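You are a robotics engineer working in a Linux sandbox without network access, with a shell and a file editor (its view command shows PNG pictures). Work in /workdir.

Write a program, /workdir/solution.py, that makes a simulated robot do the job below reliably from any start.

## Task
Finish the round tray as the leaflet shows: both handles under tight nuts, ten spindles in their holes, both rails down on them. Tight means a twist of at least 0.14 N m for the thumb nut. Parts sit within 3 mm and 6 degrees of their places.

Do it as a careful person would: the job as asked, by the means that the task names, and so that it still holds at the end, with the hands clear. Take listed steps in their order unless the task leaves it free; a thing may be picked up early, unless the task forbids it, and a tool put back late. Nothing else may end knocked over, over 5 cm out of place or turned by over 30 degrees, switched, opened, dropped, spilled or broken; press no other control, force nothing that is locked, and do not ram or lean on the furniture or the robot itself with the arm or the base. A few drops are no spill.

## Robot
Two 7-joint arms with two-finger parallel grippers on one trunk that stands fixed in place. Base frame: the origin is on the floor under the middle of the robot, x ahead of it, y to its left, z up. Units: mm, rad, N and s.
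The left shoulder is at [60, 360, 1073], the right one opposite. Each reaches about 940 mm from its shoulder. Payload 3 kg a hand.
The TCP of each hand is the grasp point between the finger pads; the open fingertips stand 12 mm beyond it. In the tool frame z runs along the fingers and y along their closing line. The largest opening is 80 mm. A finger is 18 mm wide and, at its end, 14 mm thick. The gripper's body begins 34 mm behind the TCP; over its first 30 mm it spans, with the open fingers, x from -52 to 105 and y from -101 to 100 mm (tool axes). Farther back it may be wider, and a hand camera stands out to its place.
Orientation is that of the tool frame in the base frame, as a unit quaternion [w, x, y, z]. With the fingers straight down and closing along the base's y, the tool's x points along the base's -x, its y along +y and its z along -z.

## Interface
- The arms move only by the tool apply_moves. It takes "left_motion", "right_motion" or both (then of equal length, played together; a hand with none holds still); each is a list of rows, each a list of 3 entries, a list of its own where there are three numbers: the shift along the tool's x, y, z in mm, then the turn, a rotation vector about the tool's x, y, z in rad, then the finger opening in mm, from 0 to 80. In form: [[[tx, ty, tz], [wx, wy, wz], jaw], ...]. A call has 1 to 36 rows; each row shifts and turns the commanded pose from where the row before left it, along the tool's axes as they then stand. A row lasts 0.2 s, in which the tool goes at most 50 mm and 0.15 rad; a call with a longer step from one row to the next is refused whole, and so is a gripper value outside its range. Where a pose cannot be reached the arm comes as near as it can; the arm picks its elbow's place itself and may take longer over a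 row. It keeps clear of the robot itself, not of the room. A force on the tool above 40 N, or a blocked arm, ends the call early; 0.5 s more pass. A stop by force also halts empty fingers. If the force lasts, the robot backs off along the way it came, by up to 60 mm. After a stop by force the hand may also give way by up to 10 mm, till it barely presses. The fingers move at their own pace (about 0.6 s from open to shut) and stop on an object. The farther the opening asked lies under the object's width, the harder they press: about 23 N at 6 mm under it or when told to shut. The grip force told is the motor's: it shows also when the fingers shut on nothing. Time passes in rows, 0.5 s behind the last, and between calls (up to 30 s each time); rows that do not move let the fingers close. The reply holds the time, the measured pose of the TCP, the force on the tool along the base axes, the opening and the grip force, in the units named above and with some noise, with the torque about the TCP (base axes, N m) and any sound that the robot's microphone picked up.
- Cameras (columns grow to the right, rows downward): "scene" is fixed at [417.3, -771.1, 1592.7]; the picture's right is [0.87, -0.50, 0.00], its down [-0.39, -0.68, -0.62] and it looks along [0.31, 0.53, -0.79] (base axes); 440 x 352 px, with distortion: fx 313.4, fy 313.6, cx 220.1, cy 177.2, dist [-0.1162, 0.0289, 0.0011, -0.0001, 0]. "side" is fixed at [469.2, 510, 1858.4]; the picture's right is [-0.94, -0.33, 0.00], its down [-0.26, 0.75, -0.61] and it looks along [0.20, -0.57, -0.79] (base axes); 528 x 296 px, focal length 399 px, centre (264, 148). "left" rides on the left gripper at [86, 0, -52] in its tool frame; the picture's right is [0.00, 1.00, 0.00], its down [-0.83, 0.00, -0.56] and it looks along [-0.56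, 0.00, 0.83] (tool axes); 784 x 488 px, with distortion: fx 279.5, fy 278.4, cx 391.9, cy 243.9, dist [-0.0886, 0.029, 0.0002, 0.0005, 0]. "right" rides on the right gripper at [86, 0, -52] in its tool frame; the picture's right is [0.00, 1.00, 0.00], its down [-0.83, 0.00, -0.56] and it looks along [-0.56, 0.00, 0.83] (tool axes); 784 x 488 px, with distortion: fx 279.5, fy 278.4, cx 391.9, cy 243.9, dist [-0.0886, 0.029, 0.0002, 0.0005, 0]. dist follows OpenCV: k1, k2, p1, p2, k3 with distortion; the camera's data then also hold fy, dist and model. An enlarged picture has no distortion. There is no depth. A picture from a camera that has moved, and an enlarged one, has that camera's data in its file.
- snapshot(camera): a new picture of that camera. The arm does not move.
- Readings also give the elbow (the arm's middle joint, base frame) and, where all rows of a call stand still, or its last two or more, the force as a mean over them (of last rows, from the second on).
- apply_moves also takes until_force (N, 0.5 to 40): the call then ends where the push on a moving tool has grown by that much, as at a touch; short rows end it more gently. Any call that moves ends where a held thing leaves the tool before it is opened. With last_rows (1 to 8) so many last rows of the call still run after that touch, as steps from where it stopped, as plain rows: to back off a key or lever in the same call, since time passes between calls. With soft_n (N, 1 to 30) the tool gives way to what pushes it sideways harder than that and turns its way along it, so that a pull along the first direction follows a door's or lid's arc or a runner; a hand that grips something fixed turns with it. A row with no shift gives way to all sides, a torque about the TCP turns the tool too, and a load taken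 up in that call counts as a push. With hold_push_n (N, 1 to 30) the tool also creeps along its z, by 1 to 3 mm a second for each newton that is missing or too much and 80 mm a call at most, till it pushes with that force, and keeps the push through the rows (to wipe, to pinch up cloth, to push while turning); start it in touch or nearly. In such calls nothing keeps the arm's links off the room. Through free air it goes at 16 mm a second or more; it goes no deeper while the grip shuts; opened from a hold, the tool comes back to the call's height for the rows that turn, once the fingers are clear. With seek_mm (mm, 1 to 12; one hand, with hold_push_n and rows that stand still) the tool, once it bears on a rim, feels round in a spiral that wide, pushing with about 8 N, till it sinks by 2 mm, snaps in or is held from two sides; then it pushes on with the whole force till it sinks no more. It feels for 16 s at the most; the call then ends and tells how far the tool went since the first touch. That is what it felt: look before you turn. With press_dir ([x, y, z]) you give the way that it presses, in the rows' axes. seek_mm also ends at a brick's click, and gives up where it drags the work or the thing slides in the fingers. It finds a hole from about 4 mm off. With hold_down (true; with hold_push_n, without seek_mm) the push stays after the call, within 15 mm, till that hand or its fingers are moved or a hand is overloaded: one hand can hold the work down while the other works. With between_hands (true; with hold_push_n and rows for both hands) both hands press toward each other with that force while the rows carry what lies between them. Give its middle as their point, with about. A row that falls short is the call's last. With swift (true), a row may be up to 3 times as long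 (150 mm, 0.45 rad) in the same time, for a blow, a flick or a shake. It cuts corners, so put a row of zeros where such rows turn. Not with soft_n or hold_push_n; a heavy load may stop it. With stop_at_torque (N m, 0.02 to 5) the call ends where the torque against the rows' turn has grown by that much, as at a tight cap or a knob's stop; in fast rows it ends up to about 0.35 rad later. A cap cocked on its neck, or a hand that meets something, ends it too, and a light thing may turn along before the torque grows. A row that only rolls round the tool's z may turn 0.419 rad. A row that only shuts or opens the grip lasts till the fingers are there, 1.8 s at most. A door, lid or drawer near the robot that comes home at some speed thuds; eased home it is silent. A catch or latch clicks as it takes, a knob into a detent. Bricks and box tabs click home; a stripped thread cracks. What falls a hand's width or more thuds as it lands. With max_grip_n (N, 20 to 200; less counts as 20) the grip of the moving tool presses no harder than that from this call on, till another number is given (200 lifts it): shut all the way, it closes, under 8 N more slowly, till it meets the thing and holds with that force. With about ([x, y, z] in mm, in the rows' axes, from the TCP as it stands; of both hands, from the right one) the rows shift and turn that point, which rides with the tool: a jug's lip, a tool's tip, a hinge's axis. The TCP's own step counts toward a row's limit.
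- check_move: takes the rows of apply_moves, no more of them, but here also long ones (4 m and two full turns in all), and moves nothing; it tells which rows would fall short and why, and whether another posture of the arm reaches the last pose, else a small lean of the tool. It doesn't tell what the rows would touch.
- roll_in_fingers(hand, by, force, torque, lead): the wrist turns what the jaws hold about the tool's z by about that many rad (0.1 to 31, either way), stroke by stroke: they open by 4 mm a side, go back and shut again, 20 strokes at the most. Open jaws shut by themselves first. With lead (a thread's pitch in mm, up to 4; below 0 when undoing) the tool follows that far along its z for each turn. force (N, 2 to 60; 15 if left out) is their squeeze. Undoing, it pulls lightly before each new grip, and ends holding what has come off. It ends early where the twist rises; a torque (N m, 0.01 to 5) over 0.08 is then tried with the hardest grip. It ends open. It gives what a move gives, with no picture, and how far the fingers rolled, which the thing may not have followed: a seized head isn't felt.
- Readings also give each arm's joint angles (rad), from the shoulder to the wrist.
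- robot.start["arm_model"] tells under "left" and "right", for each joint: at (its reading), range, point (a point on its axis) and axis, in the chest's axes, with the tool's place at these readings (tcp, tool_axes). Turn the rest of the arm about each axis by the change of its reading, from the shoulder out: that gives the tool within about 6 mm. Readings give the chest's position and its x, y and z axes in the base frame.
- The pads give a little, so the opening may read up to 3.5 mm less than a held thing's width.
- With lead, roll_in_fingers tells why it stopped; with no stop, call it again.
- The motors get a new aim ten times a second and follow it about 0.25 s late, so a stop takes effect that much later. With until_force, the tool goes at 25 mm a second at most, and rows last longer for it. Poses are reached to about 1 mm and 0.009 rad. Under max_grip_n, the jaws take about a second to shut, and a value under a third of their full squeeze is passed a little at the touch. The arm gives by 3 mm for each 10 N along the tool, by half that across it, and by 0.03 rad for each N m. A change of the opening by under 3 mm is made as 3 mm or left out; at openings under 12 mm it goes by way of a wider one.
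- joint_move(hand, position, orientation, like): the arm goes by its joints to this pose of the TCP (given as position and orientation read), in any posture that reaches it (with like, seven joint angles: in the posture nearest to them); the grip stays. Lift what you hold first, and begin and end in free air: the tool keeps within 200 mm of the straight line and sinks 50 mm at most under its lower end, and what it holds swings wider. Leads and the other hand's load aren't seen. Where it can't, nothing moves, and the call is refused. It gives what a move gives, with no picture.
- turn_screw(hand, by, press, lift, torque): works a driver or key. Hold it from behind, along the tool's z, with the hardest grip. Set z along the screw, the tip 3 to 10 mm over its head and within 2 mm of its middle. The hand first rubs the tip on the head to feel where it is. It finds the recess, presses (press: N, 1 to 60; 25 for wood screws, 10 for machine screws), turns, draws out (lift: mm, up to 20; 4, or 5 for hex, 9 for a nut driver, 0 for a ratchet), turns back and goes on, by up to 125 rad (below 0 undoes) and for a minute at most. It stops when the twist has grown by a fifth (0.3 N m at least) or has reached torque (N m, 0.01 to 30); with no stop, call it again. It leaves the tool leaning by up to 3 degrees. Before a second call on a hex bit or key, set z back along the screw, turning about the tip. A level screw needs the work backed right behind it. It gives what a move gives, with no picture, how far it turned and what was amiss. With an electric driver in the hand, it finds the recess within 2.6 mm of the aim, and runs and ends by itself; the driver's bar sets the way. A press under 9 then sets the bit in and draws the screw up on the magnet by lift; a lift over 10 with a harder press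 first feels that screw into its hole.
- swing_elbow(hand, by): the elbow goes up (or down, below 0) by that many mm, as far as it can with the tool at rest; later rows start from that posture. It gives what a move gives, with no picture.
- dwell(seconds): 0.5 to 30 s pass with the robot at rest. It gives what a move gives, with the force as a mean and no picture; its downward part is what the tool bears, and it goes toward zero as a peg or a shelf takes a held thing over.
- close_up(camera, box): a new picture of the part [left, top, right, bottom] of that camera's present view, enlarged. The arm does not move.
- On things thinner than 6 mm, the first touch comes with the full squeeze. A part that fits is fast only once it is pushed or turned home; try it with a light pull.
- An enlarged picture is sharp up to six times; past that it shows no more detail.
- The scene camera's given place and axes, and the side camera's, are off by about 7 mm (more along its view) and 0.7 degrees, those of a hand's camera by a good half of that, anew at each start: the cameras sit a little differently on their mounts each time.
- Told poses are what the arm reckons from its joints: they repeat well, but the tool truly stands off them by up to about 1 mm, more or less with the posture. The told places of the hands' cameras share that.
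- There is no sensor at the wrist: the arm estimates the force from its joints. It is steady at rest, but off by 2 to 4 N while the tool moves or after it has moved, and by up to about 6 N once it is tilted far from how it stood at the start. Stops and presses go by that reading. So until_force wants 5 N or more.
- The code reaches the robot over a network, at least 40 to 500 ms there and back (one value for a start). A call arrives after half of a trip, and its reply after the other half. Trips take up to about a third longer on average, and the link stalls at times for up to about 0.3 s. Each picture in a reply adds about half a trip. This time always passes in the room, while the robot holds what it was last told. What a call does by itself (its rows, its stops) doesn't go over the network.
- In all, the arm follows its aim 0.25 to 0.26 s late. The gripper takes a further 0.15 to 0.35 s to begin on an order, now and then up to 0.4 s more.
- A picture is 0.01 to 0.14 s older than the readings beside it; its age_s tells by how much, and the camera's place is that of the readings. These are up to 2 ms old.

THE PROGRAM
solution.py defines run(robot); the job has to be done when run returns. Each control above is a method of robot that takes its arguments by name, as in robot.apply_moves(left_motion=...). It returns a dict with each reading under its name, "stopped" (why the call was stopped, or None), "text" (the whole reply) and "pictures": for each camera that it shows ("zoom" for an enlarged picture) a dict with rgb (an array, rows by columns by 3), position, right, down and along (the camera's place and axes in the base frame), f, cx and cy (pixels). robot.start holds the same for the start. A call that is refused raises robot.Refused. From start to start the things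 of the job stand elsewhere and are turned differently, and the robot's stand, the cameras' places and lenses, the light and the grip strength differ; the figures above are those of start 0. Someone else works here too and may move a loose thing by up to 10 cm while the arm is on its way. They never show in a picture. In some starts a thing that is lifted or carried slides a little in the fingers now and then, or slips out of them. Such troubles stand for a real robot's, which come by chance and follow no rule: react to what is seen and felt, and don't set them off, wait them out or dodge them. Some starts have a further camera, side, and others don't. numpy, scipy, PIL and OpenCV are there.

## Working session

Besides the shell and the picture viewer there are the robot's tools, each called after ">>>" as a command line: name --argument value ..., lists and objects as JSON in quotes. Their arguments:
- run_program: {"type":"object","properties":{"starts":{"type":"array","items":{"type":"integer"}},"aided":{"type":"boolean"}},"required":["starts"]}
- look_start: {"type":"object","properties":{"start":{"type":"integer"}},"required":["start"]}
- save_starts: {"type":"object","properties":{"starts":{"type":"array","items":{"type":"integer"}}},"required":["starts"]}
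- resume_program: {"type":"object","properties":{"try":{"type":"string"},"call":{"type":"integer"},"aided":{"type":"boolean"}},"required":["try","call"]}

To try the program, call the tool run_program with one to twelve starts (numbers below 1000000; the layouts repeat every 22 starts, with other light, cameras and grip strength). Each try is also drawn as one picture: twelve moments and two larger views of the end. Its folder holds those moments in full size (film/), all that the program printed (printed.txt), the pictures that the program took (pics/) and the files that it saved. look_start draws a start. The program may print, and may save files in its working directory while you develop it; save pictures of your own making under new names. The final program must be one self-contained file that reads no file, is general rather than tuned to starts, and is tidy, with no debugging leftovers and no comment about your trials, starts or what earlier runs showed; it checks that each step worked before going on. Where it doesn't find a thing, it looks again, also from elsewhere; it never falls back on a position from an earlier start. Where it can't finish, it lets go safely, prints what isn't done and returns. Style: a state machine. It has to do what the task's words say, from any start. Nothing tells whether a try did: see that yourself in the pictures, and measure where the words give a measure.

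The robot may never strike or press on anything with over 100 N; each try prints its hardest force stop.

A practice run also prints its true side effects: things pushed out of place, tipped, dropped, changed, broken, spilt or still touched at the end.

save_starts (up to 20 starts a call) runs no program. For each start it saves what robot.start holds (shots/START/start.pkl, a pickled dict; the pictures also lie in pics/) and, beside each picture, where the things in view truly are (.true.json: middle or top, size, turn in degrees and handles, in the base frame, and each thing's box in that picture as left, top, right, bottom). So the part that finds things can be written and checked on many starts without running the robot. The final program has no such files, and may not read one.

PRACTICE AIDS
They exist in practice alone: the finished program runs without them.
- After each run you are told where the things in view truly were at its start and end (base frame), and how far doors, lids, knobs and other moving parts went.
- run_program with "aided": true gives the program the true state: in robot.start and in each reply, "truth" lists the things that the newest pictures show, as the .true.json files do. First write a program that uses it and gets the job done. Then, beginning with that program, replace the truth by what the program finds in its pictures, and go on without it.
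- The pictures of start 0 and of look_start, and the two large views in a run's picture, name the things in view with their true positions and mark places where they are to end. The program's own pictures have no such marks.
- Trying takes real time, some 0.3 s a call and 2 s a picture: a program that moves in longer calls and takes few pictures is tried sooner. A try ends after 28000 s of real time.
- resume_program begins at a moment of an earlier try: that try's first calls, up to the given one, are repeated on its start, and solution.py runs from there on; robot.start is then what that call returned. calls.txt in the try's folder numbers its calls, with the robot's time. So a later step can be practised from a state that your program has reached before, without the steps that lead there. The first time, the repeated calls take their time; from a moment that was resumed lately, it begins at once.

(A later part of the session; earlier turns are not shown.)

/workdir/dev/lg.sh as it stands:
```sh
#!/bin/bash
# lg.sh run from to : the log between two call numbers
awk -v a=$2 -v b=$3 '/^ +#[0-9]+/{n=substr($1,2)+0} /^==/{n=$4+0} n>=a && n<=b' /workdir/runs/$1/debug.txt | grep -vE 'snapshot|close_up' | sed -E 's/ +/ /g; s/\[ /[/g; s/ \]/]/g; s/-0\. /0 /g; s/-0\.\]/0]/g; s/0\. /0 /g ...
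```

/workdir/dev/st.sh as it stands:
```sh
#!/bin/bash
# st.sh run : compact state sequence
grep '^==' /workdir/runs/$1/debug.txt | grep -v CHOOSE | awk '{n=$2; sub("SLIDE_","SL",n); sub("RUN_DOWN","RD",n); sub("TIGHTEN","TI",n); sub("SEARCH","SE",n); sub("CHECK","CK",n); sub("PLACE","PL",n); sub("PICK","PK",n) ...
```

>>> run_program --starts '[29,30,31,32,33,34,37,38,42,44]' --aided true

```text
start 29: the program ran to its end; ended at 681 s after 396 calls; force stops 0; side effects: none; picture: runs/038_start29/film.png
truly, at the start (base frame, mm): rose tray board middle [762.0, -270.0, 747.0], turned -92.0 degrees; spindle middle [867.0, 103.0, 758.0], turned -91.0 degrees; spindle middle [866.0, 38.0, 758.0], turned -91.0 degrees; spindle middle [865.0, -27.0, 758.0], turned -91.0 degrees; spindle middle [812.0, 103.0, 758.0], turned -91.0 degrees; spindle middle [811.0, 38.0, 758.0], turned -91.0 degrees; spindle middle [810.0, -27.0, 758.0], turned -91.0 degrees; spindle middle [757.0, 104.0, 758.0], turned -91.0 degrees; spindle middle [756.0, 39.0, 758.0], turned -91.0 degrees; spindle middle [755.0, -26.0, 758.0], turned -91.0 degrees; spindle middle [702.0, 105.0, 758.0], turned -91.0 degrees; curved rail middle [757.0, -505.0, 736.0], turned 4.0 degrees; bow handle middle [765.0, -612.0, 748.0], turned -86.0 degrees; curved rail middle [761.0, -557.0, 736.0], turned 4.0 degrees; bow handle middle [768.0, -657.0, 748.0], turned -86.0 degrees; thumb nut middle [649.0, 115.0, 739.0], turned -1.0 degrees
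truly, at the end (base frame, mm): rose tray board middle [762.0, -270.0, 747.0], turned -92.0 degrees; spindle middle [630.0, -215.0, 777.0], turned -17.0 degrees; spindle middle [619.0, -264.0, 777.0], turned -75.0 degrees; spindle middle [649.0, -357.0, 777.0], turned -109.0 degrees; spindle middle [625.0, -313.0, 777.0], turned 135.0 degrees; spindle middle [705.0, 41.0, 758.0], turned -91.0 degrees; spindle middle [703.0, -24.0, 758.0], turned -91.0 degrees; spindle middle [651.0, 106.0, 758.0], turned -92.0 degrees; spindle middle [656.0, -173.0, 777.0], turned -18.0 degrees; spindle middle [648.0, -23.0, 758.0], turned -91.0 degrees; spindle middle [596.0, 108.0, 758.0], turned -92.0 degrees; curved rail middle [637.0, -265.0, 801.0], turned 88.0 degrees; bow handle middle [765.0, -612.0, 748.0], turned -86.0 degrees; curved rail middle [761.0, -557.0, 736.0], turned 4.0 degrees; bow handle middle [768.0, -657.0, 748.0], turned -86.0 degrees; thumb nut middle [548.0, 121.0, 739.0], turned -2.0 degrees
Not done: near left nut, near right nut, far left nut, far right nut, left handle, right handle, far spindle 1, far spindle 2, far spindle 3, far spindle 4, far rail.

start 30: the program ran to its end; ended at 386 s after 286 calls; force stops 0; side effects: none; picture: runs/038_start30/film.png
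truly, at the start (base frame, mm): rose tray board middle [768.0, -271.0, 747.0], turned -92.0 degrees; spindle middle [866.0, 98.0, 758.0], turned -87.0 degrees; spindle middle [869.0, 34.0, 758.0], turned -87.0 degrees; spindle middle [872.0, -31.0, 758.0], turned -87.0 degrees; spindle middle [811.0, 96.0, 758.0], turned -87.0 degrees; spindle middle [814.0, 31.0, 758.0], turned -87.0 degrees; spindle middle [817.0, -34.0, 758.0], turned -87.0 degrees; spindle middle [756.0, 93.0, 758.0], turned -87.0 degrees; spindle middle [759.0, 28.0, 758.0], turned -87.0 degrees; spindle middle [762.0, -37.0, 758.0], turned -87.0 degrees; spindle middle [701.0, 91.0, 758.0], turned -87.0 degrees; curved rail middle [779.0, -500.0, 736.0], turned -1.0 degrees; bow handle middle [777.0, -608.0, 748.0], turned -91.0 degrees; curved rail middle [778.0, -552.0, 736.0], turned -1.0 degrees; bow handle middle [777.0, -653.0, 748.0], turned -91.0 degrees; thumb nut middle [648.0, 98.0, 739.0], turned 3.0 degrees
truly, at the end (base frame, mm): rose tray board middle [768.0, -270.0, 747.0], turned -93.0 degrees; spindle middle [685.0, -228.0, 768.0], turned 14.0 degrees; spindle middle [623.0, -261.0, 778.0], turned -17.0 degrees; spindle middle [654.0, -357.0, 777.0], turned -108.0 degrees; spindle middle [631.0, -313.0, 777.0], turned -47.0 degrees; spindle middle [709.0, 31.0, 758.0], turned -87.0 degrees; spindle middle [713.0, -33.0, 758.0], turned -86.0 degrees; spindle middle [651.0, 92.0, 758.0], turned -87.0 degrees; spindle middle [852.0, -329.0, 768.0], turned 58.0 degrees; spindle middle [658.0, -37.0, 758.0], turned -86.0 degrees; spindle middle [596.0, 89.0, 758.0], turned -87.0 degrees; curved rail middle [775.0, -502.0, 736.0], turned 2.0 degrees; bow handle middle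 [777.0, -608.0, 748.0], turned -91.0 degrees; curved rail middle [778.0, -552.0, 736.0], turned -1.0 degrees; bow handle middle [777.0, -653.0, 748.0], turned -91.0 degrees; thumb nut middle [546.0, 98.0, 739.0], turned 2.0 degrees
Not done: near rail.

start 31: the program ran to its end; ended at 657 s after 447 calls; force stops 0; side effects: none; picture: runs/038_start31/film.png
truly, at the start (base frame, mm): rose tray board middle [747.0, -255.0, 747.0], turned -91.0 degrees; spindle middle [870.0, 100.0, 758.0], turned -90.0 degrees; spindle middle [870.0, 35.0, 758.0], turned -90.0 degrees; spindle middle [870.0, -30.0, 758.0], turned -90.0 degrees; spindle middle [815.0, 100.0, 758.0], turned -90.0 degrees; spindle middle [815.0, 35.0, 758.0], turned -90.0 degrees; spindle middle [815.0, -30.0, 758.0], turned -90.0 degrees; spindle middle [760.0, 100.0, 758.0], turned -90.0 degrees; spindle middle [760.0, 35.0, 758.0], turned -90.0 degrees; spindle middle [760.0, -30.0, 758.0], turned -90.0 degrees; spindle middle [705.0, 100.0, 758.0], turned -90.0 degrees; curved rail middle [760.0, -493.0, 736.0], turned 6.0 degrees; bow handle middle [772.0, -600.0, 748.0], turned -84.0 degrees; curved rail middle [766.0, -545.0, 736.0], turned 6.0 degrees; bow handle middle [776.0, -645.0, 748.0], turned -84.0 degrees; thumb nut middle [652.0, 110.0, 739.0], turned 0.0 degrees
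truly, at the end (base frame, mm): rose tray board middle [751.0, -255.0, 747.0], turned -91.0 degrees; spindle middle [618.0, -204.0, 777.0], turned -45.0 degrees; spindle middle [609.0, -253.0, 777.0], turned -75.0 degrees; spindle middle [567.0, -396.0, 728.0], turned -129.0 degrees; spindle middle [616.0, -302.0, 777.0], turned -45.0 degrees; spindle middle [705.0, 34.0, 758.0], turned -91.0 degrees; spindle middle [704.0, -30.0, 758.0], turned -90.0 degrees; spindle middle [651.0, 100.0, 758.0], turned -91.0 degrees; spindle middle [643.0, -162.0, 777.0], turned 44.0 degrees; spindle middle [649.0, -29.0, 758.0], turned -91.0 degrees; spindle middle [596.0, 101.0, 758.0], turned -92.0 degrees; curved rail middle [627.0, -253.0, 801.0], turned 89.0 degrees; bow handle middle [772.0, -600.0, 748.0], turned -84.0 degrees; curved rail middle [766.0, -545.0, 736.0], turned 6.0 degrees; bow handle middle [776.0, -645.0, 748.0], turned -84.0 degrees; thumb nut middle [547.0, 113.0, 739.0], turned -2.0 degrees
Not done: near left nut, near right nut, far left nut, far right nut, left handle, right handle, far spindle 1, far spindle 2, far spindle 3, far spindle 4, far rail.

start 32: the program ran to its end; ended at 710 s after 449 calls; force stops 1, the hardest at 40 N; side effects: none; picture: runs/038_start32/film.png
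truly, at the start (base frame, mm): rose tray board middle [768.0, -259.0, 747.0], turned -87.0 degrees; spindle middle [870.0, 100.0, 758.0], turned -90.0 degrees; spindle middle [870.0, 35.0, 758.0], turned -90.0 degrees; spindle middle [870.0, -30.0, 758.0], turned -90.0 degrees; spindle middle [815.0, 100.0, 758.0], turned -90.0 degrees; spindle middle [815.0, 35.0, 758.0], turned -90.0 degrees; spindle middle [815.0, -30.0, 758.0], turned -90.0 degrees; spindle middle [760.0, 100.0, 758.0], turned -90.0 degrees; spindle middle [760.0, 35.0, 758.0], turned -90.0 degrees; spindle middle [760.0, -30.0, 758.0], turned -90.0 degrees; spindle middle [705.0, 100.0, 758.0], turned -90.0 degrees; curved rail middle [756.0, -494.0, 736.0], turned -2.0 degrees; bow handle middle [752.0, -601.0, 748.0], turned -92.0 degrees; curved rail middle [754.0, -546.0, 736.0], turned -2.0 degrees; bow handle middle [750.0, -646.0, 748.0], turned -92.0 degrees; thumb nut middle [652.0, 110.0, 739.0], turned 0.0 degrees
truly, at the end (base frame, mm): rose tray board middle [767.0, -255.0, 747.0], turned -89.0 degrees; spindle middle [633.0, -210.0, 778.0], turned -44.0 degrees; spindle middle [623.0, -256.0, 777.0], turned 17.0 degrees; spindle middle [654.0, -353.0, 777.0], turned -129.0 degrees; spindle middle [633.0, -305.0, 777.0], turned -36.0 degrees; spindle middle [705.0, 37.0, 758.0], turned -90.0 degrees; spindle middle [706.0, -28.0, 758.0], turned -89.0 degrees; spindle middle [650.0, 101.0, 758.0], turned -90.0 degrees; spindle middle [659.0, -185.0, 768.0], turned -9.0 degrees; spindle middle [651.0, -28.0, 758.0], turned -90.0 degrees; spindle middle [595.0, 101.0, 758.0], turned -90.0 degrees; curved rail middle [660.0, -254.0, 791.0], turned 111.0 degrees; bow handle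 middle [752.0, -602.0, 748.0], turned -92.0 degrees; curved rail middle [754.0, -546.0, 736.0], turned -2.0 degrees; bow handle middle [750.0, -647.0, 748.0], turned -92.0 degrees; thumb nut middle [546.0, 112.0, 739.0], turned -1.0 degrees
Not done: near left nut, near right nut, far left nut, far right nut, left handle, right handle, far spindle 1, far spindle 2, far spindle 3, far spindle 4, far rail.

start 33: the program ran to its end; ended at 841 s after 467 calls; force stops 0; side effects: none; picture: runs/038_start33/film.png
truly, at the start (base frame, mm): rose tray board middle [745.0, -261.0, 747.0], turned -93.0 degrees; spindle middle [870.0, 100.0, 758.0], turned -90.0 degrees; spindle middle [870.0, 35.0, 758.0], turned -90.0 degrees; spindle middle [870.0, -30.0, 758.0], turned -90.0 degrees; spindle middle [815.0, 100.0, 758.0], turned -90.0 degrees; spindle middle [815.0, 35.0, 758.0], turned -90.0 degrees; spindle middle [815.0, -30.0, 758.0], turned -90.0 degrees; spindle middle [760.0, 100.0, 758.0], turned -90.0 degrees; spindle middle [760.0, 35.0, 758.0], turned -90.0 degrees; spindle middle [760.0, -30.0, 758.0], turned -90.0 degrees; spindle middle [705.0, 100.0, 758.0], turned -90.0 degrees; curved rail middle [761.0, -493.0, 736.0], turned 1.0 degrees; bow handle middle [763.0, -601.0, 748.0], turned -89.0 degrees; curved rail middle [762.0, -545.0, 736.0], turned 1.0 degrees; bow handle middle [765.0, -646.0, 748.0], turned -89.0 degrees; thumb nut middle [652.0, 110.0, 739.0], turned 0.0 degrees
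truly, at the end (base frame, mm): rose tray board middle [741.0, -261.0, 747.0], turned -92.0 degrees; spindle middle [609.0, -207.0, 777.0], turned 133.0 degrees; spindle middle [599.0, -256.0, 777.0], turned -9.0 degrees; spindle middle [801.0, -64.0, 43.0], turned 173.0 degrees; spindle middle [605.0, -305.0, 777.0], turned -47.0 degrees; spindle middle [709.0, 37.0, 758.0], turned -90.0 degrees; spindle middle [709.0, -27.0, 758.0], turned -90.0 degrees; spindle middle [654.0, 102.0, 758.0], turned -90.0 degrees; spindle middle [883.0, -241.0, 728.0], turned -38.0 degrees; spindle middle [654.0, -27.0, 758.0], turned -90.0 degrees; spindle middle [599.0, 102.0, 758.0], turned -91.0 degrees; curved rail middle [667.0, -260.0, 767.0], turned 87.0 degrees; bow handle middle [763.0, -601.0, 748.0], turned -89.0 degrees; curved rail middle [762.0, -545.0, 736.0], turned 1.0 degrees; bow handle middle [765.0, -646.0, 748.0], turned -89.0 degrees; thumb nut middle [549.0, 114.0, 739.0], turned -1.0 degrees
Not done: near left nut, near right nut, far left nut, far right nut, left handle, right handle, far spindle 1, far spindle 2, far spindle 3, far spindle 4, far rail.

start 34: the program ran to its end; ended at 753 s after 482 calls; force stops 0; side effects: gt spindle2 on the floor; gt spindle3 on the floor; gt rail0 on the floor; picture: runs/038_start34/film.png
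truly, at the start (base frame, mm): rose tray board middle [762.0, -266.0, 747.0], turned -85.0 degrees; spindle middle [870.0, 100.0, 758.0], turned -90.0 degrees; spindle middle [870.0, 35.0, 758.0], turned -90.0 degrees; spindle middle [870.0, -30.0, 758.0], turned -90.0 degrees; spindle middle [815.0, 100.0, 758.0], turned -90.0 degrees; spindle middle [815.0, 35.0, 758.0], turned -90.0 degrees; spindle middle [815.0, -30.0, 758.0], turned -90.0 degrees; spindle middle [760.0, 100.0, 758.0], turned -90.0 degrees; spindle middle [760.0, 35.0, 758.0], turned -90.0 degrees; spindle middle [760.0, -30.0, 758.0], turned -90.0 degrees; spindle middle [705.0, 100.0, 758.0], turned -90.0 degrees; curved rail middle [741.0, -502.0, 736.0], turned 2.0 degrees; bow handle middle [744.0, -609.0, 748.0], turned -88.0 degrees; curved rail middle [743.0, -554.0, 736.0], turned 2.0 degrees; bow handle middle [745.0, -654.0, 748.0], turned -88.0 degrees; thumb nut middle [652.0, 110.0, 739.0], turned 0.0 degrees
truly, at the end (base frame, mm): rose tray board middle [762.0, -245.0, 747.0], turned -80.0 degrees; spindle middle [624.0, -222.0, 779.0], turned 145.0 degrees; spindle middle [621.0, -270.0, 777.0], turned 85.0 degrees; spindle middle [91.0, -490.0, 8.0], turned 95.0 degrees; spindle middle [434.0, -405.0, 8.0], turned -79.0 degrees; spindle middle [709.0, 37.0, 758.0], turned -90.0 degrees; spindle middle [709.0, -28.0, 758.0], turned -90.0 degrees; spindle middle [655.0, 101.0, 758.0], turned -90.0 degrees; spindle middle [847.0, -756.0, 728.0], turned 104.0 degrees; spindle middle [654.0, -28.0, 758.0], turned -90.0 degrees; spindle middle [600.0, 102.0, 758.0], turned -91.0 degrees; curved rail middle [317.0, -190.0, 7.0], turned 12.0 degrees; bow handle middle [744.0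, -609.0, 748.0], turned -88.0 degrees; curved rail middle [743.0, -554.0, 736.0], turned 2.0 degrees; bow handle middle [745.0, -654.0, 748.0], turned -89.0 degrees; thumb nut middle [549.0, 114.0, 739.0], turned -1.0 degrees
Not done: near left nut, near right nut, far left nut, far right nut, left handle, right handle, far spindle 1, far spindle 2, far spindle 3, far spindle 4, far rail.

start 37: the program ran to its end; ended at 742 s after 460 calls; force stops 1, the hardest at 60 N; side effects: none; picture: runs/038_start37/film.png
truly, at the start (base frame, mm): rose tray board middle [765.0, -274.0, 747.0], turned -91.0 degrees; spindle middle [870.0, 100.0, 758.0], turned -90.0 degrees; spindle middle [870.0, 35.0, 758.0], turned -90.0 degrees; spindle middle [870.0, -30.0, 758.0], turned -90.0 degrees; spindle middle [815.0, 100.0, 758.0], turned -90.0 degrees; spindle middle [815.0, 35.0, 758.0], turned -90.0 degrees; spindle middle [815.0, -30.0, 758.0], turned -90.0 degrees; spindle middle [760.0, 100.0, 758.0], turned -90.0 degrees; spindle middle [760.0, 35.0, 758.0], turned -90.0 degrees; spindle middle [760.0, -30.0, 758.0], turned -90.0 degrees; spindle middle [705.0, 100.0, 758.0], turned -90.0 degrees; curved rail middle [765.0, -501.0, 736.0], turned 1.0 degrees; bow handle middle [767.0, -609.0, 748.0], turned -89.0 degrees; curved rail middle [766.0, -553.0, 736.0], turned 1.0 degrees; bow handle middle [768.0, -654.0, 748.0], turned -89.0 degrees; thumb nut middle [652.0, 110.0, 739.0], turned 0.0 degrees
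truly, at the end (base frame, mm): rose tray board middle [770.0, -273.0, 747.0], turned -92.0 degrees; spindle middle [637.0, -219.0, 777.0], turned -17.0 degrees; spindle middle [626.0, -269.0, 777.0], turned -17.0 degrees; spindle middle [657.0, -361.0, 777.0], turned 118.0 degrees; spindle middle [633.0, -317.0, 777.0], turned -77.0 degrees; spindle middle [704.0, 35.0, 758.0], turned -90.0 degrees; spindle middle [703.0, -29.0, 758.0], turned -90.0 degrees; spindle middle [649.0, 100.0, 758.0], turned -90.0 degrees; spindle middle [663.0, -177.0, 777.0], turned -16.0 degrees; spindle middle [648.0, -29.0, 758.0], turned -90.0 degrees; spindle middle [594.0, 101.0, 758.0], turned -91.0 degrees; curved rail middle [641.0, -271.0, 812.0], turned 90.0 degrees; bow handle middle [767.0, -609.0, 748.0], turned -89.0 degrees; curved rail middle [766.0, -553.0, 736.0], turned 1.0 degrees; bow handle middle [768.0, -654.0, 748.0], turned -89.0 degrees; thumb nut middle [544.0, 112.0, 739.0], turned -1.0 degrees
Not done: near left nut, near right nut, far left nut, far right nut, left handle, right handle, far spindle 1, far spindle 2, far spindle 3, far spindle 4, far rail.

start 38: the program ran to its end; ended at 800 s after 448 calls; force stops 0; side effects: none; picture: runs/038_start38/film.png
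truly, at the start (base frame, mm): rose tray board middle [751.0, -280.0, 747.0], turned -90.0 degrees; spindle middle [870.0, 100.0, 758.0], turned -90.0 degrees; spindle middle [870.0, 35.0, 758.0], turned -90.0 degrees; spindle middle [870.0, -30.0, 758.0], turned -90.0 degrees; spindle middle [815.0, 100.0, 758.0], turned -90.0 degrees; spindle middle [815.0, 35.0, 758.0], turned -90.0 degrees; spindle middle [815.0, -30.0, 758.0], turned -90.0 degrees; spindle middle [760.0, 100.0, 758.0], turned -90.0 degrees; spindle middle [760.0, 35.0, 758.0], turned -90.0 degrees; spindle middle [760.0, -30.0, 758.0], turned -90.0 degrees; spindle middle [705.0, 100.0, 758.0], turned -90.0 degrees; curved rail middle [767.0, -499.0, 736.0], turned -1.0 degrees; bow handle middle [766.0, -607.0, 748.0], turned -91.0 degrees; curved rail middle [767.0, -551.0, 736.0], turned -1.0 degrees; bow handle middle [765.0, -652.0, 748.0], turned -91.0 degrees; thumb nut middle [652.0, 110.0, 739.0], turned 0.0 degrees
truly, at the end (base frame, mm): rose tray board middle [752.0, -281.0, 747.0], turned -89.0 degrees; spindle middle [616.0, -233.0, 777.0], turned 135.0 degrees; spindle middle [607.0, -282.0, 778.0], turned -52.0 degrees; spindle middle [634.0, -379.0, 788.0], turned 105.0 degrees; spindle middle [623.0, -336.0, 777.0], turned 70.0 degrees; spindle middle [712.0, 36.0, 758.0], turned -91.0 degrees; spindle middle [711.0, -28.0, 758.0], turned -91.0 degrees; spindle middle [658.0, 102.0, 758.0], turned -91.0 degrees; spindle middle [642.0, -191.0, 777.0], turned -16.0 degrees; spindle middle [656.0, -28.0, 758.0], turned -91.0 degrees; spindle middle [603.0, 103.0, 758.0], turned -91.0 degrees; curved rail middle [622.0, -281.0, 808.0], turned 87.0 degrees; bow handle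 middle [766.0, -607.0, 748.0], turned -91.0 degrees; curved rail middle [767.0, -551.0, 736.0], turned -1.0 degrees; bow handle middle [765.0, -652.0, 748.0], turned -91.0 degrees; thumb nut middle [552.0, 114.0, 739.0], turned -1.0 degrees
Not done: near left nut, near right nut, far left nut, far right nut, left handle, right handle, far spindle 1, far spindle 2, far spindle 3, far spindle 4, far rail.

start 42: the program ran to its end; ended at 510 s after 371 calls; force stops 0; side effects: none; picture: runs/038_start42/film.png
truly, at the start (base frame, mm): rose tray board middle [765.0, -265.0, 747.0], turned -90.0 degrees; spindle middle [874.0, 97.0, 758.0], turned -95.0 degrees; spindle middle [868.0, 32.0, 758.0], turned -95.0 degrees; spindle middle [861.0, -33.0, 758.0], turned -95.0 degrees; spindle middle [819.0, 102.0, 758.0], turned -95.0 degrees; spindle middle [813.0, 37.0, 758.0], turned -95.0 degrees; spindle middle [807.0, -28.0, 758.0], turned -95.0 degrees; spindle middle [764.0, 107.0, 758.0], turned -95.0 degrees; spindle middle [758.0, 42.0, 758.0], turned -95.0 degrees; spindle middle [752.0, -22.0, 758.0], turned -95.0 degrees; spindle middle [709.0, 112.0, 758.0], turned -95.0 degrees; curved rail middle [792.0, -497.0, 736.0], turned -4.0 degrees; bow handle middle [786.0, -605.0, 748.0], turned -94.0 degrees; curved rail middle [789.0, -549.0, 736.0], turned -4.0 degrees; bow handle middle [783.0, -650.0, 748.0], turned -94.0 degrees; thumb nut middle [658.0, 127.0, 739.0], turned -5.0 degrees
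truly, at the end (base frame, mm): rose tray board middle [766.0, -258.0, 747.0], turned -93.0 degrees; spindle middle [635.0, -201.0, 777.0], turned 132.0 degrees; spindle middle [623.0, -250.0, 777.0], turned -52.0 degrees; spindle middle [652.0, -343.0, 777.0], turned -109.0 degrees; spindle middle [629.0, -299.0, 777.0], turned 131.0 degrees; spindle middle [705.0, 39.0, 758.0], turned -97.0 degrees; spindle middle [697.0, -25.0, 758.0], turned -97.0 degrees; spindle middle [659.0, 110.0, 758.0], turned -97.0 degrees; spindle middle [661.0, -160.0, 777.0], turned -19.0 degrees; spindle middle [643.0, -18.0, 758.0], turned -97.0 degrees; spindle middle [604.0, 117.0, 758.0], turned -98.0 degrees; curved rail middle [801.0, -501.0, 736.0], turned -8.0 degrees; bow handle middle [786.0, -608.0, 748.0], turned -93.0 degrees; curved rail middle [789.0, -553.0, 736.0], turned -4.0 degrees; bow handle middle [783.0, -653.0, 748.0], turned -93.0 degrees; thumb nut middle [556.0, 135.0, 739.0], turned -8.0 degrees
Not done: near rail.

start 44: the program ran to its end; ended at 808 s after 491 calls; force stops 1, the hardest at 40 N; side effects: none; picture: runs/038_start44/film.png
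truly, at the start (base frame, mm): rose tray board middle [757.0, -256.0, 747.0], turned -87.0 degrees; spindle middle [872.0, 112.0, 758.0], turned -89.0 degrees; spindle middle [874.0, 47.0, 758.0], turned -89.0 degrees; spindle middle [875.0, -18.0, 758.0], turned -89.0 degrees; spindle middle [817.0, 111.0, 758.0], turned -89.0 degrees; spindle middle [819.0, 46.0, 758.0], turned -89.0 degrees; spindle middle [820.0, -19.0, 758.0], turned -89.0 degrees; spindle middle [762.0, 109.0, 758.0], turned -89.0 degrees; spindle middle [764.0, 44.0, 758.0], turned -89.0 degrees; spindle middle [765.0, -21.0, 758.0], turned -89.0 degrees; spindle middle [707.0, 108.0, 758.0], turned -89.0 degrees; curved rail middle [760.0, -493.0, 736.0], turned 4.0 degrees; bow handle middle [767.0, -600.0, 748.0], turned -86.0 degrees; curved rail middle [764.0, -545.0, 736.0], turned 4.0 degrees; bow handle middle [770.0, -645.0, 748.0], turned -86.0 degrees; thumb nut middle [654.0, 117.0, 739.0], turned 1.0 degrees
truly, at the end (base frame, mm): rose tray board middle [754.0, -257.0, 747.0], turned -87.0 degrees; spindle middle [616.0, -214.0, 777.0], turned 168.0 degrees; spindle middle [608.0, -264.0, 778.0], turned -72.0 degrees; spindle middle [650.0, -355.0, 777.0], turned -102.0 degrees; spindle middle [627.0, -317.0, 777.0], turned -37.0 degrees; spindle middle [700.0, 46.0, 758.0], turned -89.0 degrees; spindle middle [702.0, -19.0, 758.0], turned -89.0 degrees; spindle middle [644.0, 109.0, 758.0], turned -89.0 degrees; spindle middle [640.0, -171.0, 777.0], turned -106.0 degrees; spindle middle [647.0, -20.0, 758.0], turned -89.0 degrees; spindle middle [589.0, 108.0, 758.0], turned -89.0 degrees; curved rail middle [623.0, -262.0, 807.0], turned 89.0 degrees; bow handle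 middle [767.0, -600.0, 748.0], turned -86.0 degrees; curved rail middle [764.0, -545.0, 736.0], turned 4.0 degrees; bow handle middle [770.0, -645.0, 748.0], turned -86.0 degrees; thumb nut middle [540.0, 119.0, 739.0], turned 0.0 degrees
Not done: near left nut, near right nut, far left nut, far right nut, left handle, right handle, far spindle 1, far spindle 2, far spindle 3, far spindle 4, far rail.
```

```bash
cd /workdir; for s in 29 30 31 32 33 34 37 38 42 44; do echo "-- $s: $(awk '{printf "%s%s ", $1, $3}' runs/038_start$s/cyc.txt)"; tail -1 runs/038_start$s/cyc.txt; done; grep -a -A12 Traceback runs/038_start29/debug.txt | tail; dev/st.sh 038_start29 | tail -c 200; for s in 30 42; do n=$(grep -a '== PLACE.*rail' runs/038_start$s/debug.txt | head -1 | awk '{print $4}'); dev/lg.sh 038_start$s $n $((n+24)) 190 | grep -av marks | head -40; done
```

```text
-- 29: P5.4 P5.4 G0.9 UNSEEN 
UNSEEN 
-- 30: 
-- 31: P-0.0 G0.8 P-2.6 P0.2 G0.7 P-0.3 P-0.1 P-0.2 
P 1.9 -0.2 in row 12 (right hand) 20.1 ('', '', '') BAD
-- 32: G0.7 G0.9 P0.1 G0.9 G0.4 P-0.3 UNSEEN 
UNSEEN 
-- 33: P0.2 P0.2 P7.4 P7.4 P0.2 P0.6 G0.7 UNSEEN 
UNSEEN 
-- 34: P0.6 P0.8 P2.2 
P 2.3 2.2 in row 4 (right hand): 6.8 ('', 'H', 'HH') BAD
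-- 37: P-0.4 G1.1 G0.7 P-0.3 G0.7 P-0.3 P-0.3 G0.7 P-0.1 UNSEEN 
UNSEEN 
-- 38: G0.7 P0.4 P9.4 P9.4 P8.7 P8.7 P11.0 P11.0 
P 11.0 11.0 in row 6 (right hand): 20.1 ('', '', '') BAD
-- 42: 
-- 44: P11.2 P11.2 P0.1 P0.0 G0.6 P-4.8 G7.8 G7.8 G1.2 P0.5 G1.0 G1.3 UNSEEN 
UNSEEN 
 PK36 SLHOLDER43 PL47 CK61 SE64 PK73 PL81 CK95 PK98 PL107 CK121 PK124 PL133 CK147 PK150 PL159 CK173 PK176 PL185 SE227 PK235 SE241 PK250 SE256 PK265 SE271 PK280 SE286 PK295 SE301 PK310 SE316 LEAVE325 
 #185 t335 n5 [779. -482.3 759.] y-0.01 [0 0.01] f [0 1.7 1.4] w 20.0 g42 
== PLACE call 185 t335 cpu23 near rail try1
 #186 t337 n5 [778.4 -482.2 837.5] y-0.01 [0 0.01] f [0.4 1.5 0.4] w 20.0 g41 
 #187 t340 n15 [624.1 -264.8 837.5] y1.53 [0 0] f [0.2 1.3 0.4] w 20.0 g42 
 fit rail-held v1 r2.5 0.72 [622.9 -264.1 821.4] d [-0.9 0.5 -0.3 1.3 -0.1 -0.1]
 fit rail-held v1 r2.5 0.33 [623.1 -267. 821.9] d [-0.6 -0.4 0 -1.1 0.1 0]
 fit rail-held v1 r2.5 0.47 [623. -263.6 821.8] d [-0.9 -1. -0.1 -3.9 0.2 0]
 fit rail-held v1 r2.5 0.30 [623.3 -268.7 822.4] d [-0.4 0 0.2 -1.3 0 0]
 fit rail-held v1 r2.5 0.34 [623. -261.2 822.3] d [-0.9 -0.7 0 -0.5 0 0.1]
 fit rail-held v1 r3.5 0.96 [623.2 -263.5 819.7] d [-0.6 1.1 -2. 0.1 -0.1 -0.5]
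 fit tray v1 r4.0 0.95 [766.7 -270.6 759.9] d [0.4 -0.2 0.7 0 0 0]
 #189 t343 n4 [625. -265.9 834.9] y1.54 [0 0] f [-0.2 1.7 0.3] w 20.0 g41 
 fit rail-held v1 r2.5 0.96 [623.9 -264.3 817.] d [0 0 0 0 -0.1 0]
 fit tray v1 r2.0 0.93 [766.8 -270.6 760.1] d [0.1 0 0.9 0 0 0]
 #191 t345 n5 [624.5 -265.8 825.5] y1.54 [0 0] f [-0.5 2.3 0.7] w 20.0 g41 
 #192 t347 n10 [624.4 -266.9 814.] y1.54 [0 0] f [-0.4 1.8 1.4] w 20.0 g41 
 #193 t349 n18 [624.5 -266.7 811.9] y1.54 [0 0] f [0.4 1. 1.1] w 20.5 g41 STOP row 7 : the force on the tool changed by as much as was asked; the commanded pose now lies on the row's line, a
 fit rail-held v1 r2.5 0.23 [623.4 -265.2 793.8] d [0.1 0.1 0 0.5 0 -0.1]
 fit rail-held v1 r2.5 0.35 [624.1 -267. 793.8] d [0.8 0.8 0 0.5 0 0.4]
 fit rail-held v1 r2.5 0.26 [623.4 -263. 794.1] d [0 0.1 0 0.4 0 0.1]
 fit rail-held v1 r2.5 0.27 [623.6 -269.9 794.] d [0.4 0.1 -0.1 1.6 -0.1 -0.1]
 fit rail-held v1 r2.5 0.27 [623.6 -260.8 794.7] d [0.2 0 0 -0.5 0 -0.1]
 fit rail-held v1 r3.5 0.28 [623.4 -262.3 794.3] d [0.1 3. 0.5 1.3 0 1.2]
 fit rail-held v1 r3.5 0.23 [623.7 -264.6 792.1] d [0.4 0.7 1.3 2.1 -0.2 -0.1]
 fit rail-held v1 r3.5 0.27 [623.5 -265.5 787.6] d [0.2 -0.1 -0.2 2.7 -0.2 -0.3]
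 fit rail-held v1 r3.5 0.32 [623.5 -265.9 783.5] d [0.2 -0.5 -0.3 -0.2 0 -0.1]
 fit rail-held v1 r3.5 0.28 [623.5 -264.8 780.8] d [0.1 0.5 1.1 1.6 0 -0.1]
 fit rail-held v1 r3.5 0.27 [623.6 -263.2 776.6] d [0.3 2.2 0.8 3.6 -0.1 -0.1]
 #195 t351 n2 [624.7 -266.8 841.5] y1.54 [0 0] f [-0.7 2.7 0.8] w 20.5 g41 
 #196 t353 n4 [624.8 -266.8 840.1] y1.54 [0 0] f [-1.1 3.1 1.1] w 20.2 g41 
 fit rail-held v1 r2.5 0.17 [623.9 -264.5 822.5] d [0.1 0.7 0.1 0.8 0 0]
 fit rail-held v1 r2.5 0.27 [624.1 -268.2 822.4] d [0.4 -0.6 -0.1 1. 0 -0.1]
 fit rail-held v1 r2.5 0.18 [624.1 -262.8 822.7] d [0.3 0.1 0 -0.5 0 0.2]
 fit rail-held v1 r2.5 0.36 [624.2 -270.4 822.7] d [0.6 -0.5 -0.1 0.4 -0.1 -0.2]
 fit rail-held v1 r2.5 0.19 [624.2 -260.8 823.2] d [0.3 -0.2 -0.1 -1.1 0 -0.1]
 fit rail-held v1 r3.5 0.25 [623.6 -261. 821.5] d [-0.1 4.3 -0.9 1.9 -0.1 1.5]
 fit rail-held v1 r3.5 0.22 [623.8 -264.3 820.1] d [0.1 0.9 0.7 -0.1 -0.1 0.3]
 fit rail-held v1 r3.5 0.21 [624.3 -267.1 818.6] d [0.6 -1.9 2.1 -3.3 0 -0.5]
 fit rail-held v1 r3.5 0.20 [624. -266.3 811.8] d [0.2 -1.1 -0.6 0.1 0.1 -0.3]
 fit rail-held v1 r3.5 0.21 [624.4 -266. 809.6] d [0.6 -0.8 1.2 -1.1 -0.1 -0.6]
 #194 t344 n5 [793.3 -478. 759.2] y-0.07 [-0.01 0] f [-0.7 0.8 -0.7] w 20.1 g29 
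== PLACE call 194 t344 cpu25 near rail try1
 #195 t345 n5 [792.9 -478.4 836.9] y-0.07 [-0.01 0] f [-0.7 -0.8 0.2] w 20.1 g29 
 #196 t349 n16 [621.3 -264.5 837.5] y1.57 [0.01 -0.01] f [-1.1 -1.1 1.2] w 20.1 g30 
 fit rail-held v1 r2.5 0.97 [620.5 -264.1 821.5] d [-0.9 0.1 -0.2 0.1 0 -0.2]
 fit tray v1 r4.0 0.96 [764.6 -264.8 759.6] d [-0.2 -0.7 0.3 0 0 0.1]
 #198 t351 n5 [622.4 -265. 832.2] y1.58 [0.01 -0.01] f [-1.4 -1.5 0.6] w 20.1 g29 
 fit rail-held v1 r2.5 0.97 [621.6 -264.4 816.3] d [0 0 -0.1 0 -0.1 0]
 fit tray v1 r2.0 0.97 [764.6 -264.4 759.8] d [0 0.4 0.5 0 0 0]
 #200 t353 n5 [623. -264.8 823.7] y1.58 [0 -0.01] f [-1.6 -0.3 0.3] w 20.1 g29 
 #201 t356 n11 [622.6 -265.2 811.3] y1.58 [0 -0.01] f [-0.7 -1.4 2.6] w 20.1 g29 
 #202 t360 n18 [623.1 -264.6 807.4] y1.58 [0 -0.01] f [1.5 1.7 3.5] w 20.1 g28 
 fit rail-held v1 r2.5 0.69 [622. -264.7 791.5] d [-0.1 -0.8 0.1 -1.6 -0.1 -0.2]
 fit rail-held v1 r2.5 0.56 [622.2 -266.6 791.5] d [0.1 -0.7 0 1. 0 -0.4]
 fit rail-held v1 r2.5 0.63 [621.5 -261.4 791.6] d [-0.6 0.4 0.1 0.5 0 0.1]
 fit rail-held v1 r2.5 0.48 [621.9 -268.1 791.8] d [-0.2 -0.2 0 0.5 0 -0.5]
 fit rail-held v1 r2.5 0.60 [621.4 -260.3 791.9] d [-0.7 -0.5 -0.1 -1.6 0 0]
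 fit rail-held v1 r3.5 0.84 [621.9 -265.4 797.5] d [-0.2 -1.5 6.1 1.8 0 0]
 fit rail-held v1 r3.5 0.66 [622.5 -265.9 793.] d [0.4 -2.1 4.6 -1.6 0.3 -0.2]
 fit rail-held v1 r3.5 0.61 [621.9 -261.9 784.4] d [-0.2 1.9 -1. 3.4 0.1 0.2]
 fit rail-held v1 r3.5 0.50 [621.7 -261.3 780.7] d [-0.4 2.6 -0.7 2.3 0.1 0.5]
 fit rail-held v1 r3.5 0.53 [622.1 -260.5 777.7] d [0 3.3 0.3 2.6 0 0.4]
 fit rail-held v1 r3.5 0.54 [621.6 -260.4 774.8] d [-0.5 3.5 1.4 2.2 0.1 1.]
 #204 t363 n6 [623.1 -265.2 816.2] y1.58 [0 -0.01] f [-0.5 -0.1 -0.9] w 20.1 g30 
 #205 t364 n5 [623. -262.6 826.] y1.57 [0 -0.04] f [0.5 -0.3 -0.1] w 20.1 g29 
 fit rail-held v1 r2.5 0.81 [622. -263.8 816.1] d [0 0 0 -0.2 0 0]
 fit rail-held v1 r2.5 0.53 [622.1 -265.3 816.4] d [0.1 -0.2 -0.1 0.9 0 -0.3]
 fit rail-held v1 r2.5 0.61 [621.9 -262.4 816.] d [-0.1 0.2 0 -0.2 0 0.1]
 fit rail-held v1 r2.5 0.55 [622. -266.5 816.9] d [0 -0.3 0 -0.7 0 -0.2]
 fit rail-held v1 r2.5 0.59 [621.7 -261.2 816.] d [-0.2 0.1 0 -1.2 0 0.2]
 fit rail-held v1 r3.5 0.81 [622. -263.9 816.1] d [0 -0.1 0 -0.2 0 0]
 fit rail-held v1 r3.5 0.82 [622. -264.4 816.1] d [0 -0.6 3. -0.2 0.1 0.2]
 fit rail-held v1 r3.5 0.82 [622. -263.9 816.1] d [0 -0.1 5.9 -0.2 0.1 0]
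 fit rail-held v1 r3.5 0.46 [622.6 -263.3 804.] d [0.6 0.5 -2.2 0.6 0 0.4]
 fit rail-held v1 r3.5 0.47 [622.1 -262.1 801.1] d [0.1 1.7 -1. 1.2 0.1 0.9]
 fit rail-held v1 r3.5 0.49 [621.7 -260.6 797.2] d [-0.3 3.2 -1. 2.9 0.1 1.4]
 fit tray v1 r2.0 0.30 [764.4 -263.5 761.7] d [-0.2 1. 2.4 0 0 -0.2]
 #207 t366 n1 [621.8 -263.2 835.3] y1.57 [0 -0.04] f [-0.3 -0.6 0.4] w 20.1 g29 
 #208 t367 n4 [622.6 -262.7 835.9] y1.57 [0 -0.04] f [-0.3 -0.5 0.4] w 20.1 g29 
 fit rail-held v1 r2.5 0.78 [621.6 -264. 826.2] d [0 0.1 0 0 0 -0.1]
```

```bash
cd /workdir && for s in 29 31 32 33 34 37 38 44; do echo "-- $s"; n=$(grep -a '== CHECK.*rail' runs/038_start$s/debug.txt | head -1 | awk '{print $4}'); m=$(grep -a '^== ' runs/038_start$s/debug.txt | awk -v n=$n '$4>n{print $4; exit}'); dev/lg.sh 038_start$s $((m-13)) $((m-1)) 150 | grep -av -E 'marks|fit rail-held v1 r(2.5|3.5) 0.[0-7]|^==' | sed -E 's/y1\.[0-9]+ \[[^]]*\] //; s/the force on the tool changed.*/force/' | cut -c1-110 | tail -11; done
```

```text
-- 29
-- 31
-- 32
-- 33
-- 34
-- 37
-- 38
-- 44
```

```bash
cd /workdir && dev/st.sh 038_start29 | tail -c 120; tail -5 runs/038_start29/debug.txt | cut -c1-200; for s in 29 31 32 33 34 37 44; do echo "-- $s"; m=$(grep -a '^== ' runs/038_start$s/debug.txt | grep -a -A1 '== PLACE.*near rail' | tail -1 | awk '{print $4}'); dev/lg.sh 038_start$s $((m-13)) $((m-1)) 150 | grep -av -E 'marks|fit rail-held v1 r(2.5|3.5) 0.[0-7]|^==' | sed -E 's/y1\.[0-9]+ \[[^]]*\] //; s/the force on the tool changed.*/force/' | cut -c1-100 | tail -10; done
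```

```text
7 PK150 PL159 CK173 PK176 PL185 SE227 PK235 SE241 PK250 SE256 PK265 SE271 PK280 SE286 PK295 SE301 PK310 SE316 LEAVE325 
       marks 0.98
   loose h(764,-613,729) h(767,-658,729) r(759,-539,729) n(543,18,729) n(544,-33,729) n(544,69,729) n(547,120,729) s(651,106,758) s(596,108,758) s(703,-24,758) s(648,-23,758)
== CHOOSE call 325 t675 cpu45 near left nut try6
== LEAVE call 325 t675 cpu45 near left nut try6
  #326 t681 apply n15 [ 500.2 -360.2 1023.5] y0.00 [ 0. -0.] f [0.4 2.1 0. ] w 80.0   
-- 29
 fit tray v1 r2.0 0.83 [761.7 -270.1 759.7] d [-0.1 0.2 0 0 0 0]
 #217 t421 n3 [620.4 -265.1 820.4] f [-0.4 0.9 0.3] w 20.3 g25 
 #218 t424 n9 [619.9 -264.9 810.1] f [0.7 0.5 0.4] w 20.3 g25 
 #219 t425 n4 [619.6 -265. 808.9] f [0.6 0.6 0.6] w 20.3 g25 
 #220 t427 n2 [619.6 -265. 808.9] f [0.6 0.7 0.6] w 20.3 g25 
 #221 t428 n2 [619.6 -265. 808.9] f [0.6 0.6 0.9] w 32.2 
 fit rail v1 r4.0 0.96 [618.7 -264.1 793.8] d [-0.1 0.6 0.1 0.1 -0.2 -0.1]
 #223 t430 n2 [618.6 -265.1 809.] f [0.1 1.4 0.5] w 32.2 
 #224 t431 n2 [618.5 -265. 808.8] f [0.4 1.8 0.5] w 20.3 g25 
 #225 t434 n9 [618.8 -264.6 827.3] f [-0.3 1.7 -0.9] w 20.3 g25 
-- 31
 fit rail-held v1 r2.5 0.91 [604.5 -255.8 811.6] d [-0.6 0.6 -0.1 0.2 -0.1 0.1]
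 fit tray v1 r2.0 0.72 [748.3 -255.8 760] d [0.1 -0.1 0.3 0 0 0.1]
 #271 t426 n3 [606.6 -257.4 822.4] f [0.6 -1.1 0] w 20.0 g35 
 #272 t429 n10 [606.4 -257. 811.5] f [0.9 -1.2 0.8] w 20.0 g35 
 #273 t432 n18 [606.5 -257. 809.4] f [0.7 0.8 1.3] w 20.1 g35 STOP row 12 : force
 #274 t433 n2 [606.5 -257. 809.4] f [0.5 0.7 1.3] w 20.1 g35 
 #275 t434 n2 [606.2 -257.1 809.1] f [0.4 0.1 0.1] w 32.1 
 fit rail v1 r4.0 0.74 [608.8 -255.6 793.5] d [3.5 1.2 -0.6 0.4 -0.5 0.3]
 fit rail v1 r2.0 0.22 [604.6 -257. 794.6] d [-0.7 -0.2 0.5 0.9 -0.2 -0.1]
 fit rail v1 r7.0 0.73 [608.8 -255.4 793.5] d [3.5 1.4 -0.6 0.3 -0.4 0.2]
-- 32
 fit tray v1 r2.0 0.90 [766.7 -258.5 760.2] d [-0.1 -0.2 0.7 0 0 0]
 #270 t467 n4 [624.6 -265.1 819.8] f [0.3 0.6 -1.2] w 20.2 g36 
 #271 t470 n10 [624.9 -264.4 808.3] f [-0.2 0 0.3] w 20.2 g36 
 #272 t472 n18 [624.9 -264.5 806.5] f [0 -0.6 1.3] w 20.2 g35 STOP row 8 : force
 #273 t473 n2 [625. -264.5 806.5] f [0 -0.4 1.3] w 20.2 g36 
 #274 t474 n2 [625. -264.5 806.5] f [0.1 -0.5 1.3] w 32.2 
 fit rail v1 r4.0 0.93 [624.2 -264.1 793.6] d [0.3 0.5 -0.5 0.2 -0.7 0]
 #276 t476 n3 [623.5 -264.9 809.6] f [0.1 0 0.1] w 32.2 
 #277 t477 n2 [624.4 -265. 810.2] f [0.1 0.1 -0.2] w 22.1 STOP row 1 : the force on the tool passed 
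 #278 t479 n8 [623.5 -264.5 827.3] f [0.9 -0.6 -0.8] w 19.9 g36 ['stops so far: 1, the hardest at 40
-- 33
 fit tray v1 r2.0 0.85 [743. -260.6 759.7] d [-0.3 0 -0.1 0 0 -0.2]
 #288 t572 n3 [600.3 -255.9 821.7] f [0.5 -1.1 1.6] w 20.0 g30 
 #289 t575 n10 [600.3 -256.1 810.3] f [0.8 1.2 1.9] w 20.0 g30 
 #290 t576 n3 [600.2 -256. 809.3] f [0.7 0.9 1.4] w 20.0 g30 
 #291 t577 n2 [600.2 -256. 809.3] f [0.6 0.9 1.3] w 20.0 g30 
 #292 t579 n2 [600.2 -256.1 809.3] f [0.6 0.8 1.7] w 32.0 
 fit rail v1 r4.0 0.97 [600.1 -254.7 793.9] d [0 0.5 0.2 0 0 0.4]
 #294 t581 n2 [600.5 -254.9 809.3] f [-0.4 0.3 1.3] w 32.0 
 #295 t582 n2 [600.5 -254.7 809.4] f [0.9 1.1 1.4] w 20.2 g30 ['heard: thud, thud']
 #296 t585 n8 [599.9 -255.3 826.7] f [-0.5 0.6 0.3] w 20.2 g30 
-- 34
 fit rail-held v1 r3.5 0.91 [619.4 -276.3 812.3] d [-0.5 0.2 6.9 0.2 -0.4 0.1]
 fit tray v1 r2.0 0.87 [762.4 -264.9 759.] d [0.1 0 -0.7 0 0 0]
 #250 t418 n3 [621. -276.8 820.2] f [-1. 0.1 2.2] w 20.1 g30 
 #251 t420 n10 [620.7 -276.4 809.9] f [0.6 -0.1 1.4] w 20.1 g30 
 #252 t422 n18 [621.7 -276.5 809.8] f [-0.6 1.5 -0.2] w 6.8 g30 STOP row 4 : the held thing left the
 #253 t423 n2 [621.9 -276.6 809.9] f [-0.7 1.5 -0.4] w 6.8 g30 ['heard: thud, thud, thud, thud']
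 #254 t424 n2 [621.9 -276.4 811.] f [0.1 1.2 0.6] w 31.9 
 fit rail v1 r4.0 0.09 [620.4 -276.6 792.3] d [0.6 -0.1 -0.7 -0.9 0.6 -0.1]
 fit rail v1 r2.0 0.08 [619.7 -276.7 792.4] d [-0.2 -0.1 -0.6 -0.3 0.2 0]
 fit rail v1 r7.0 0.09 [620.4 -276.7 792.2] d [0.6 -0.1 -0.8 -0.7 0.6 -0.3]
-- 37
 #282 t493 n10 [625.3 -295.7 811.5] f [-0.7 0.1 -0.2] w 19.9 g32 ['stops so far: 1, the hardest at 6
 #283 t496 n18 [625.5 -295.8 809.3] f [-0.2 0.1 -0.2] w 19.9 g32 STOP row 12 : force
 #284 t497 n2 [625.6 -295.8 809.3] f [0 -0.1 -0.6] w 19.9 g32 ['stops so far: 1, the hardest at 60 N
 #285 t499 n2 [625.6 -295.8 809.3] f [-0.4 0.2 -0.4] w 32.0 ['stops so far: 1, the hardest at 60 N']
 fit rail v1 r4.0 0.97 [623.1 -270.5 794.1] d [0.2 0.6 0 0.1 -0.5 0.3]
 #287 t500 n2 [624.2 -296.7 809.1] f [-0.6 0.3 -0.6] w 32.0 ['stops so far: 1, the hardest at 60 N']
 #288 t502 n2 [624.3 -296.7 809.1] f [-1.8 2.1 -0.7] w 20.3 g32 ['stops so far: 1, the hardest at 60
 #289 t504 n9 [624.2 -295.6 827.3] f [-1.3 -1.2 1.7] w 20.3 g32 ['stops so far: 1, the hardest at 60
 fit rail-held v1 r3.5 0.94 [622.4 -270.6 814.4] d [-0.5 -0.5 2.5 1.1 -0.5 0.3]
 fit tray v1 r2.0 0.52 [767.7 -274.6 761.4] d [1.9 -0.9 1.6 0 0 -0.5]
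-- 44
 #312 t554 n3 [612.2 -263.2 821.1] f [-0.3 -0.6 1.1] w 19.9 g37 
 #313 t557 n10 [611.7 -263.3 810.3] f [-0.3 1.4 1.3] w 19.9 g37 
 #314 t558 n4 [611.7 -263.6 809.2] f [0.8 1.5 0.9] w 19.9 g37 
 #315 t559 n2 [611.7 -263.6 809.2] f [0.8 1.5 1.] w 19.9 g37 
 #316 t561 n2 [611.7 -263.6 809.3] f [0.9 1.4 1.4] w 31.9 
 fit rail v1 r4.0 0.95 [611. -264.2 792.8] d [-0.3 -0.5 -0.2 0 0 0]
 #318 t563 n2 [611.5 -263.3 808.1] f [0.4 -0.1 1.4] w 31.9 
 #319 t564 n2 [611.8 -263.3 808.3] f [-1.7 1.7 1.3] w 20.2 g37 STOP row 1 : the force on the tool pa
 #320 t566 n9 [611.2 -263.3 826.8] f [0.8 2.8 2.2] w 19.9 g37 ['stops so far: 1, the hardest at 40 N
 fit tray v1 r2.0 0.69 [753.2 -257.6 759.5] d [-1. -0.8 0.4 0 0 0.4]
```

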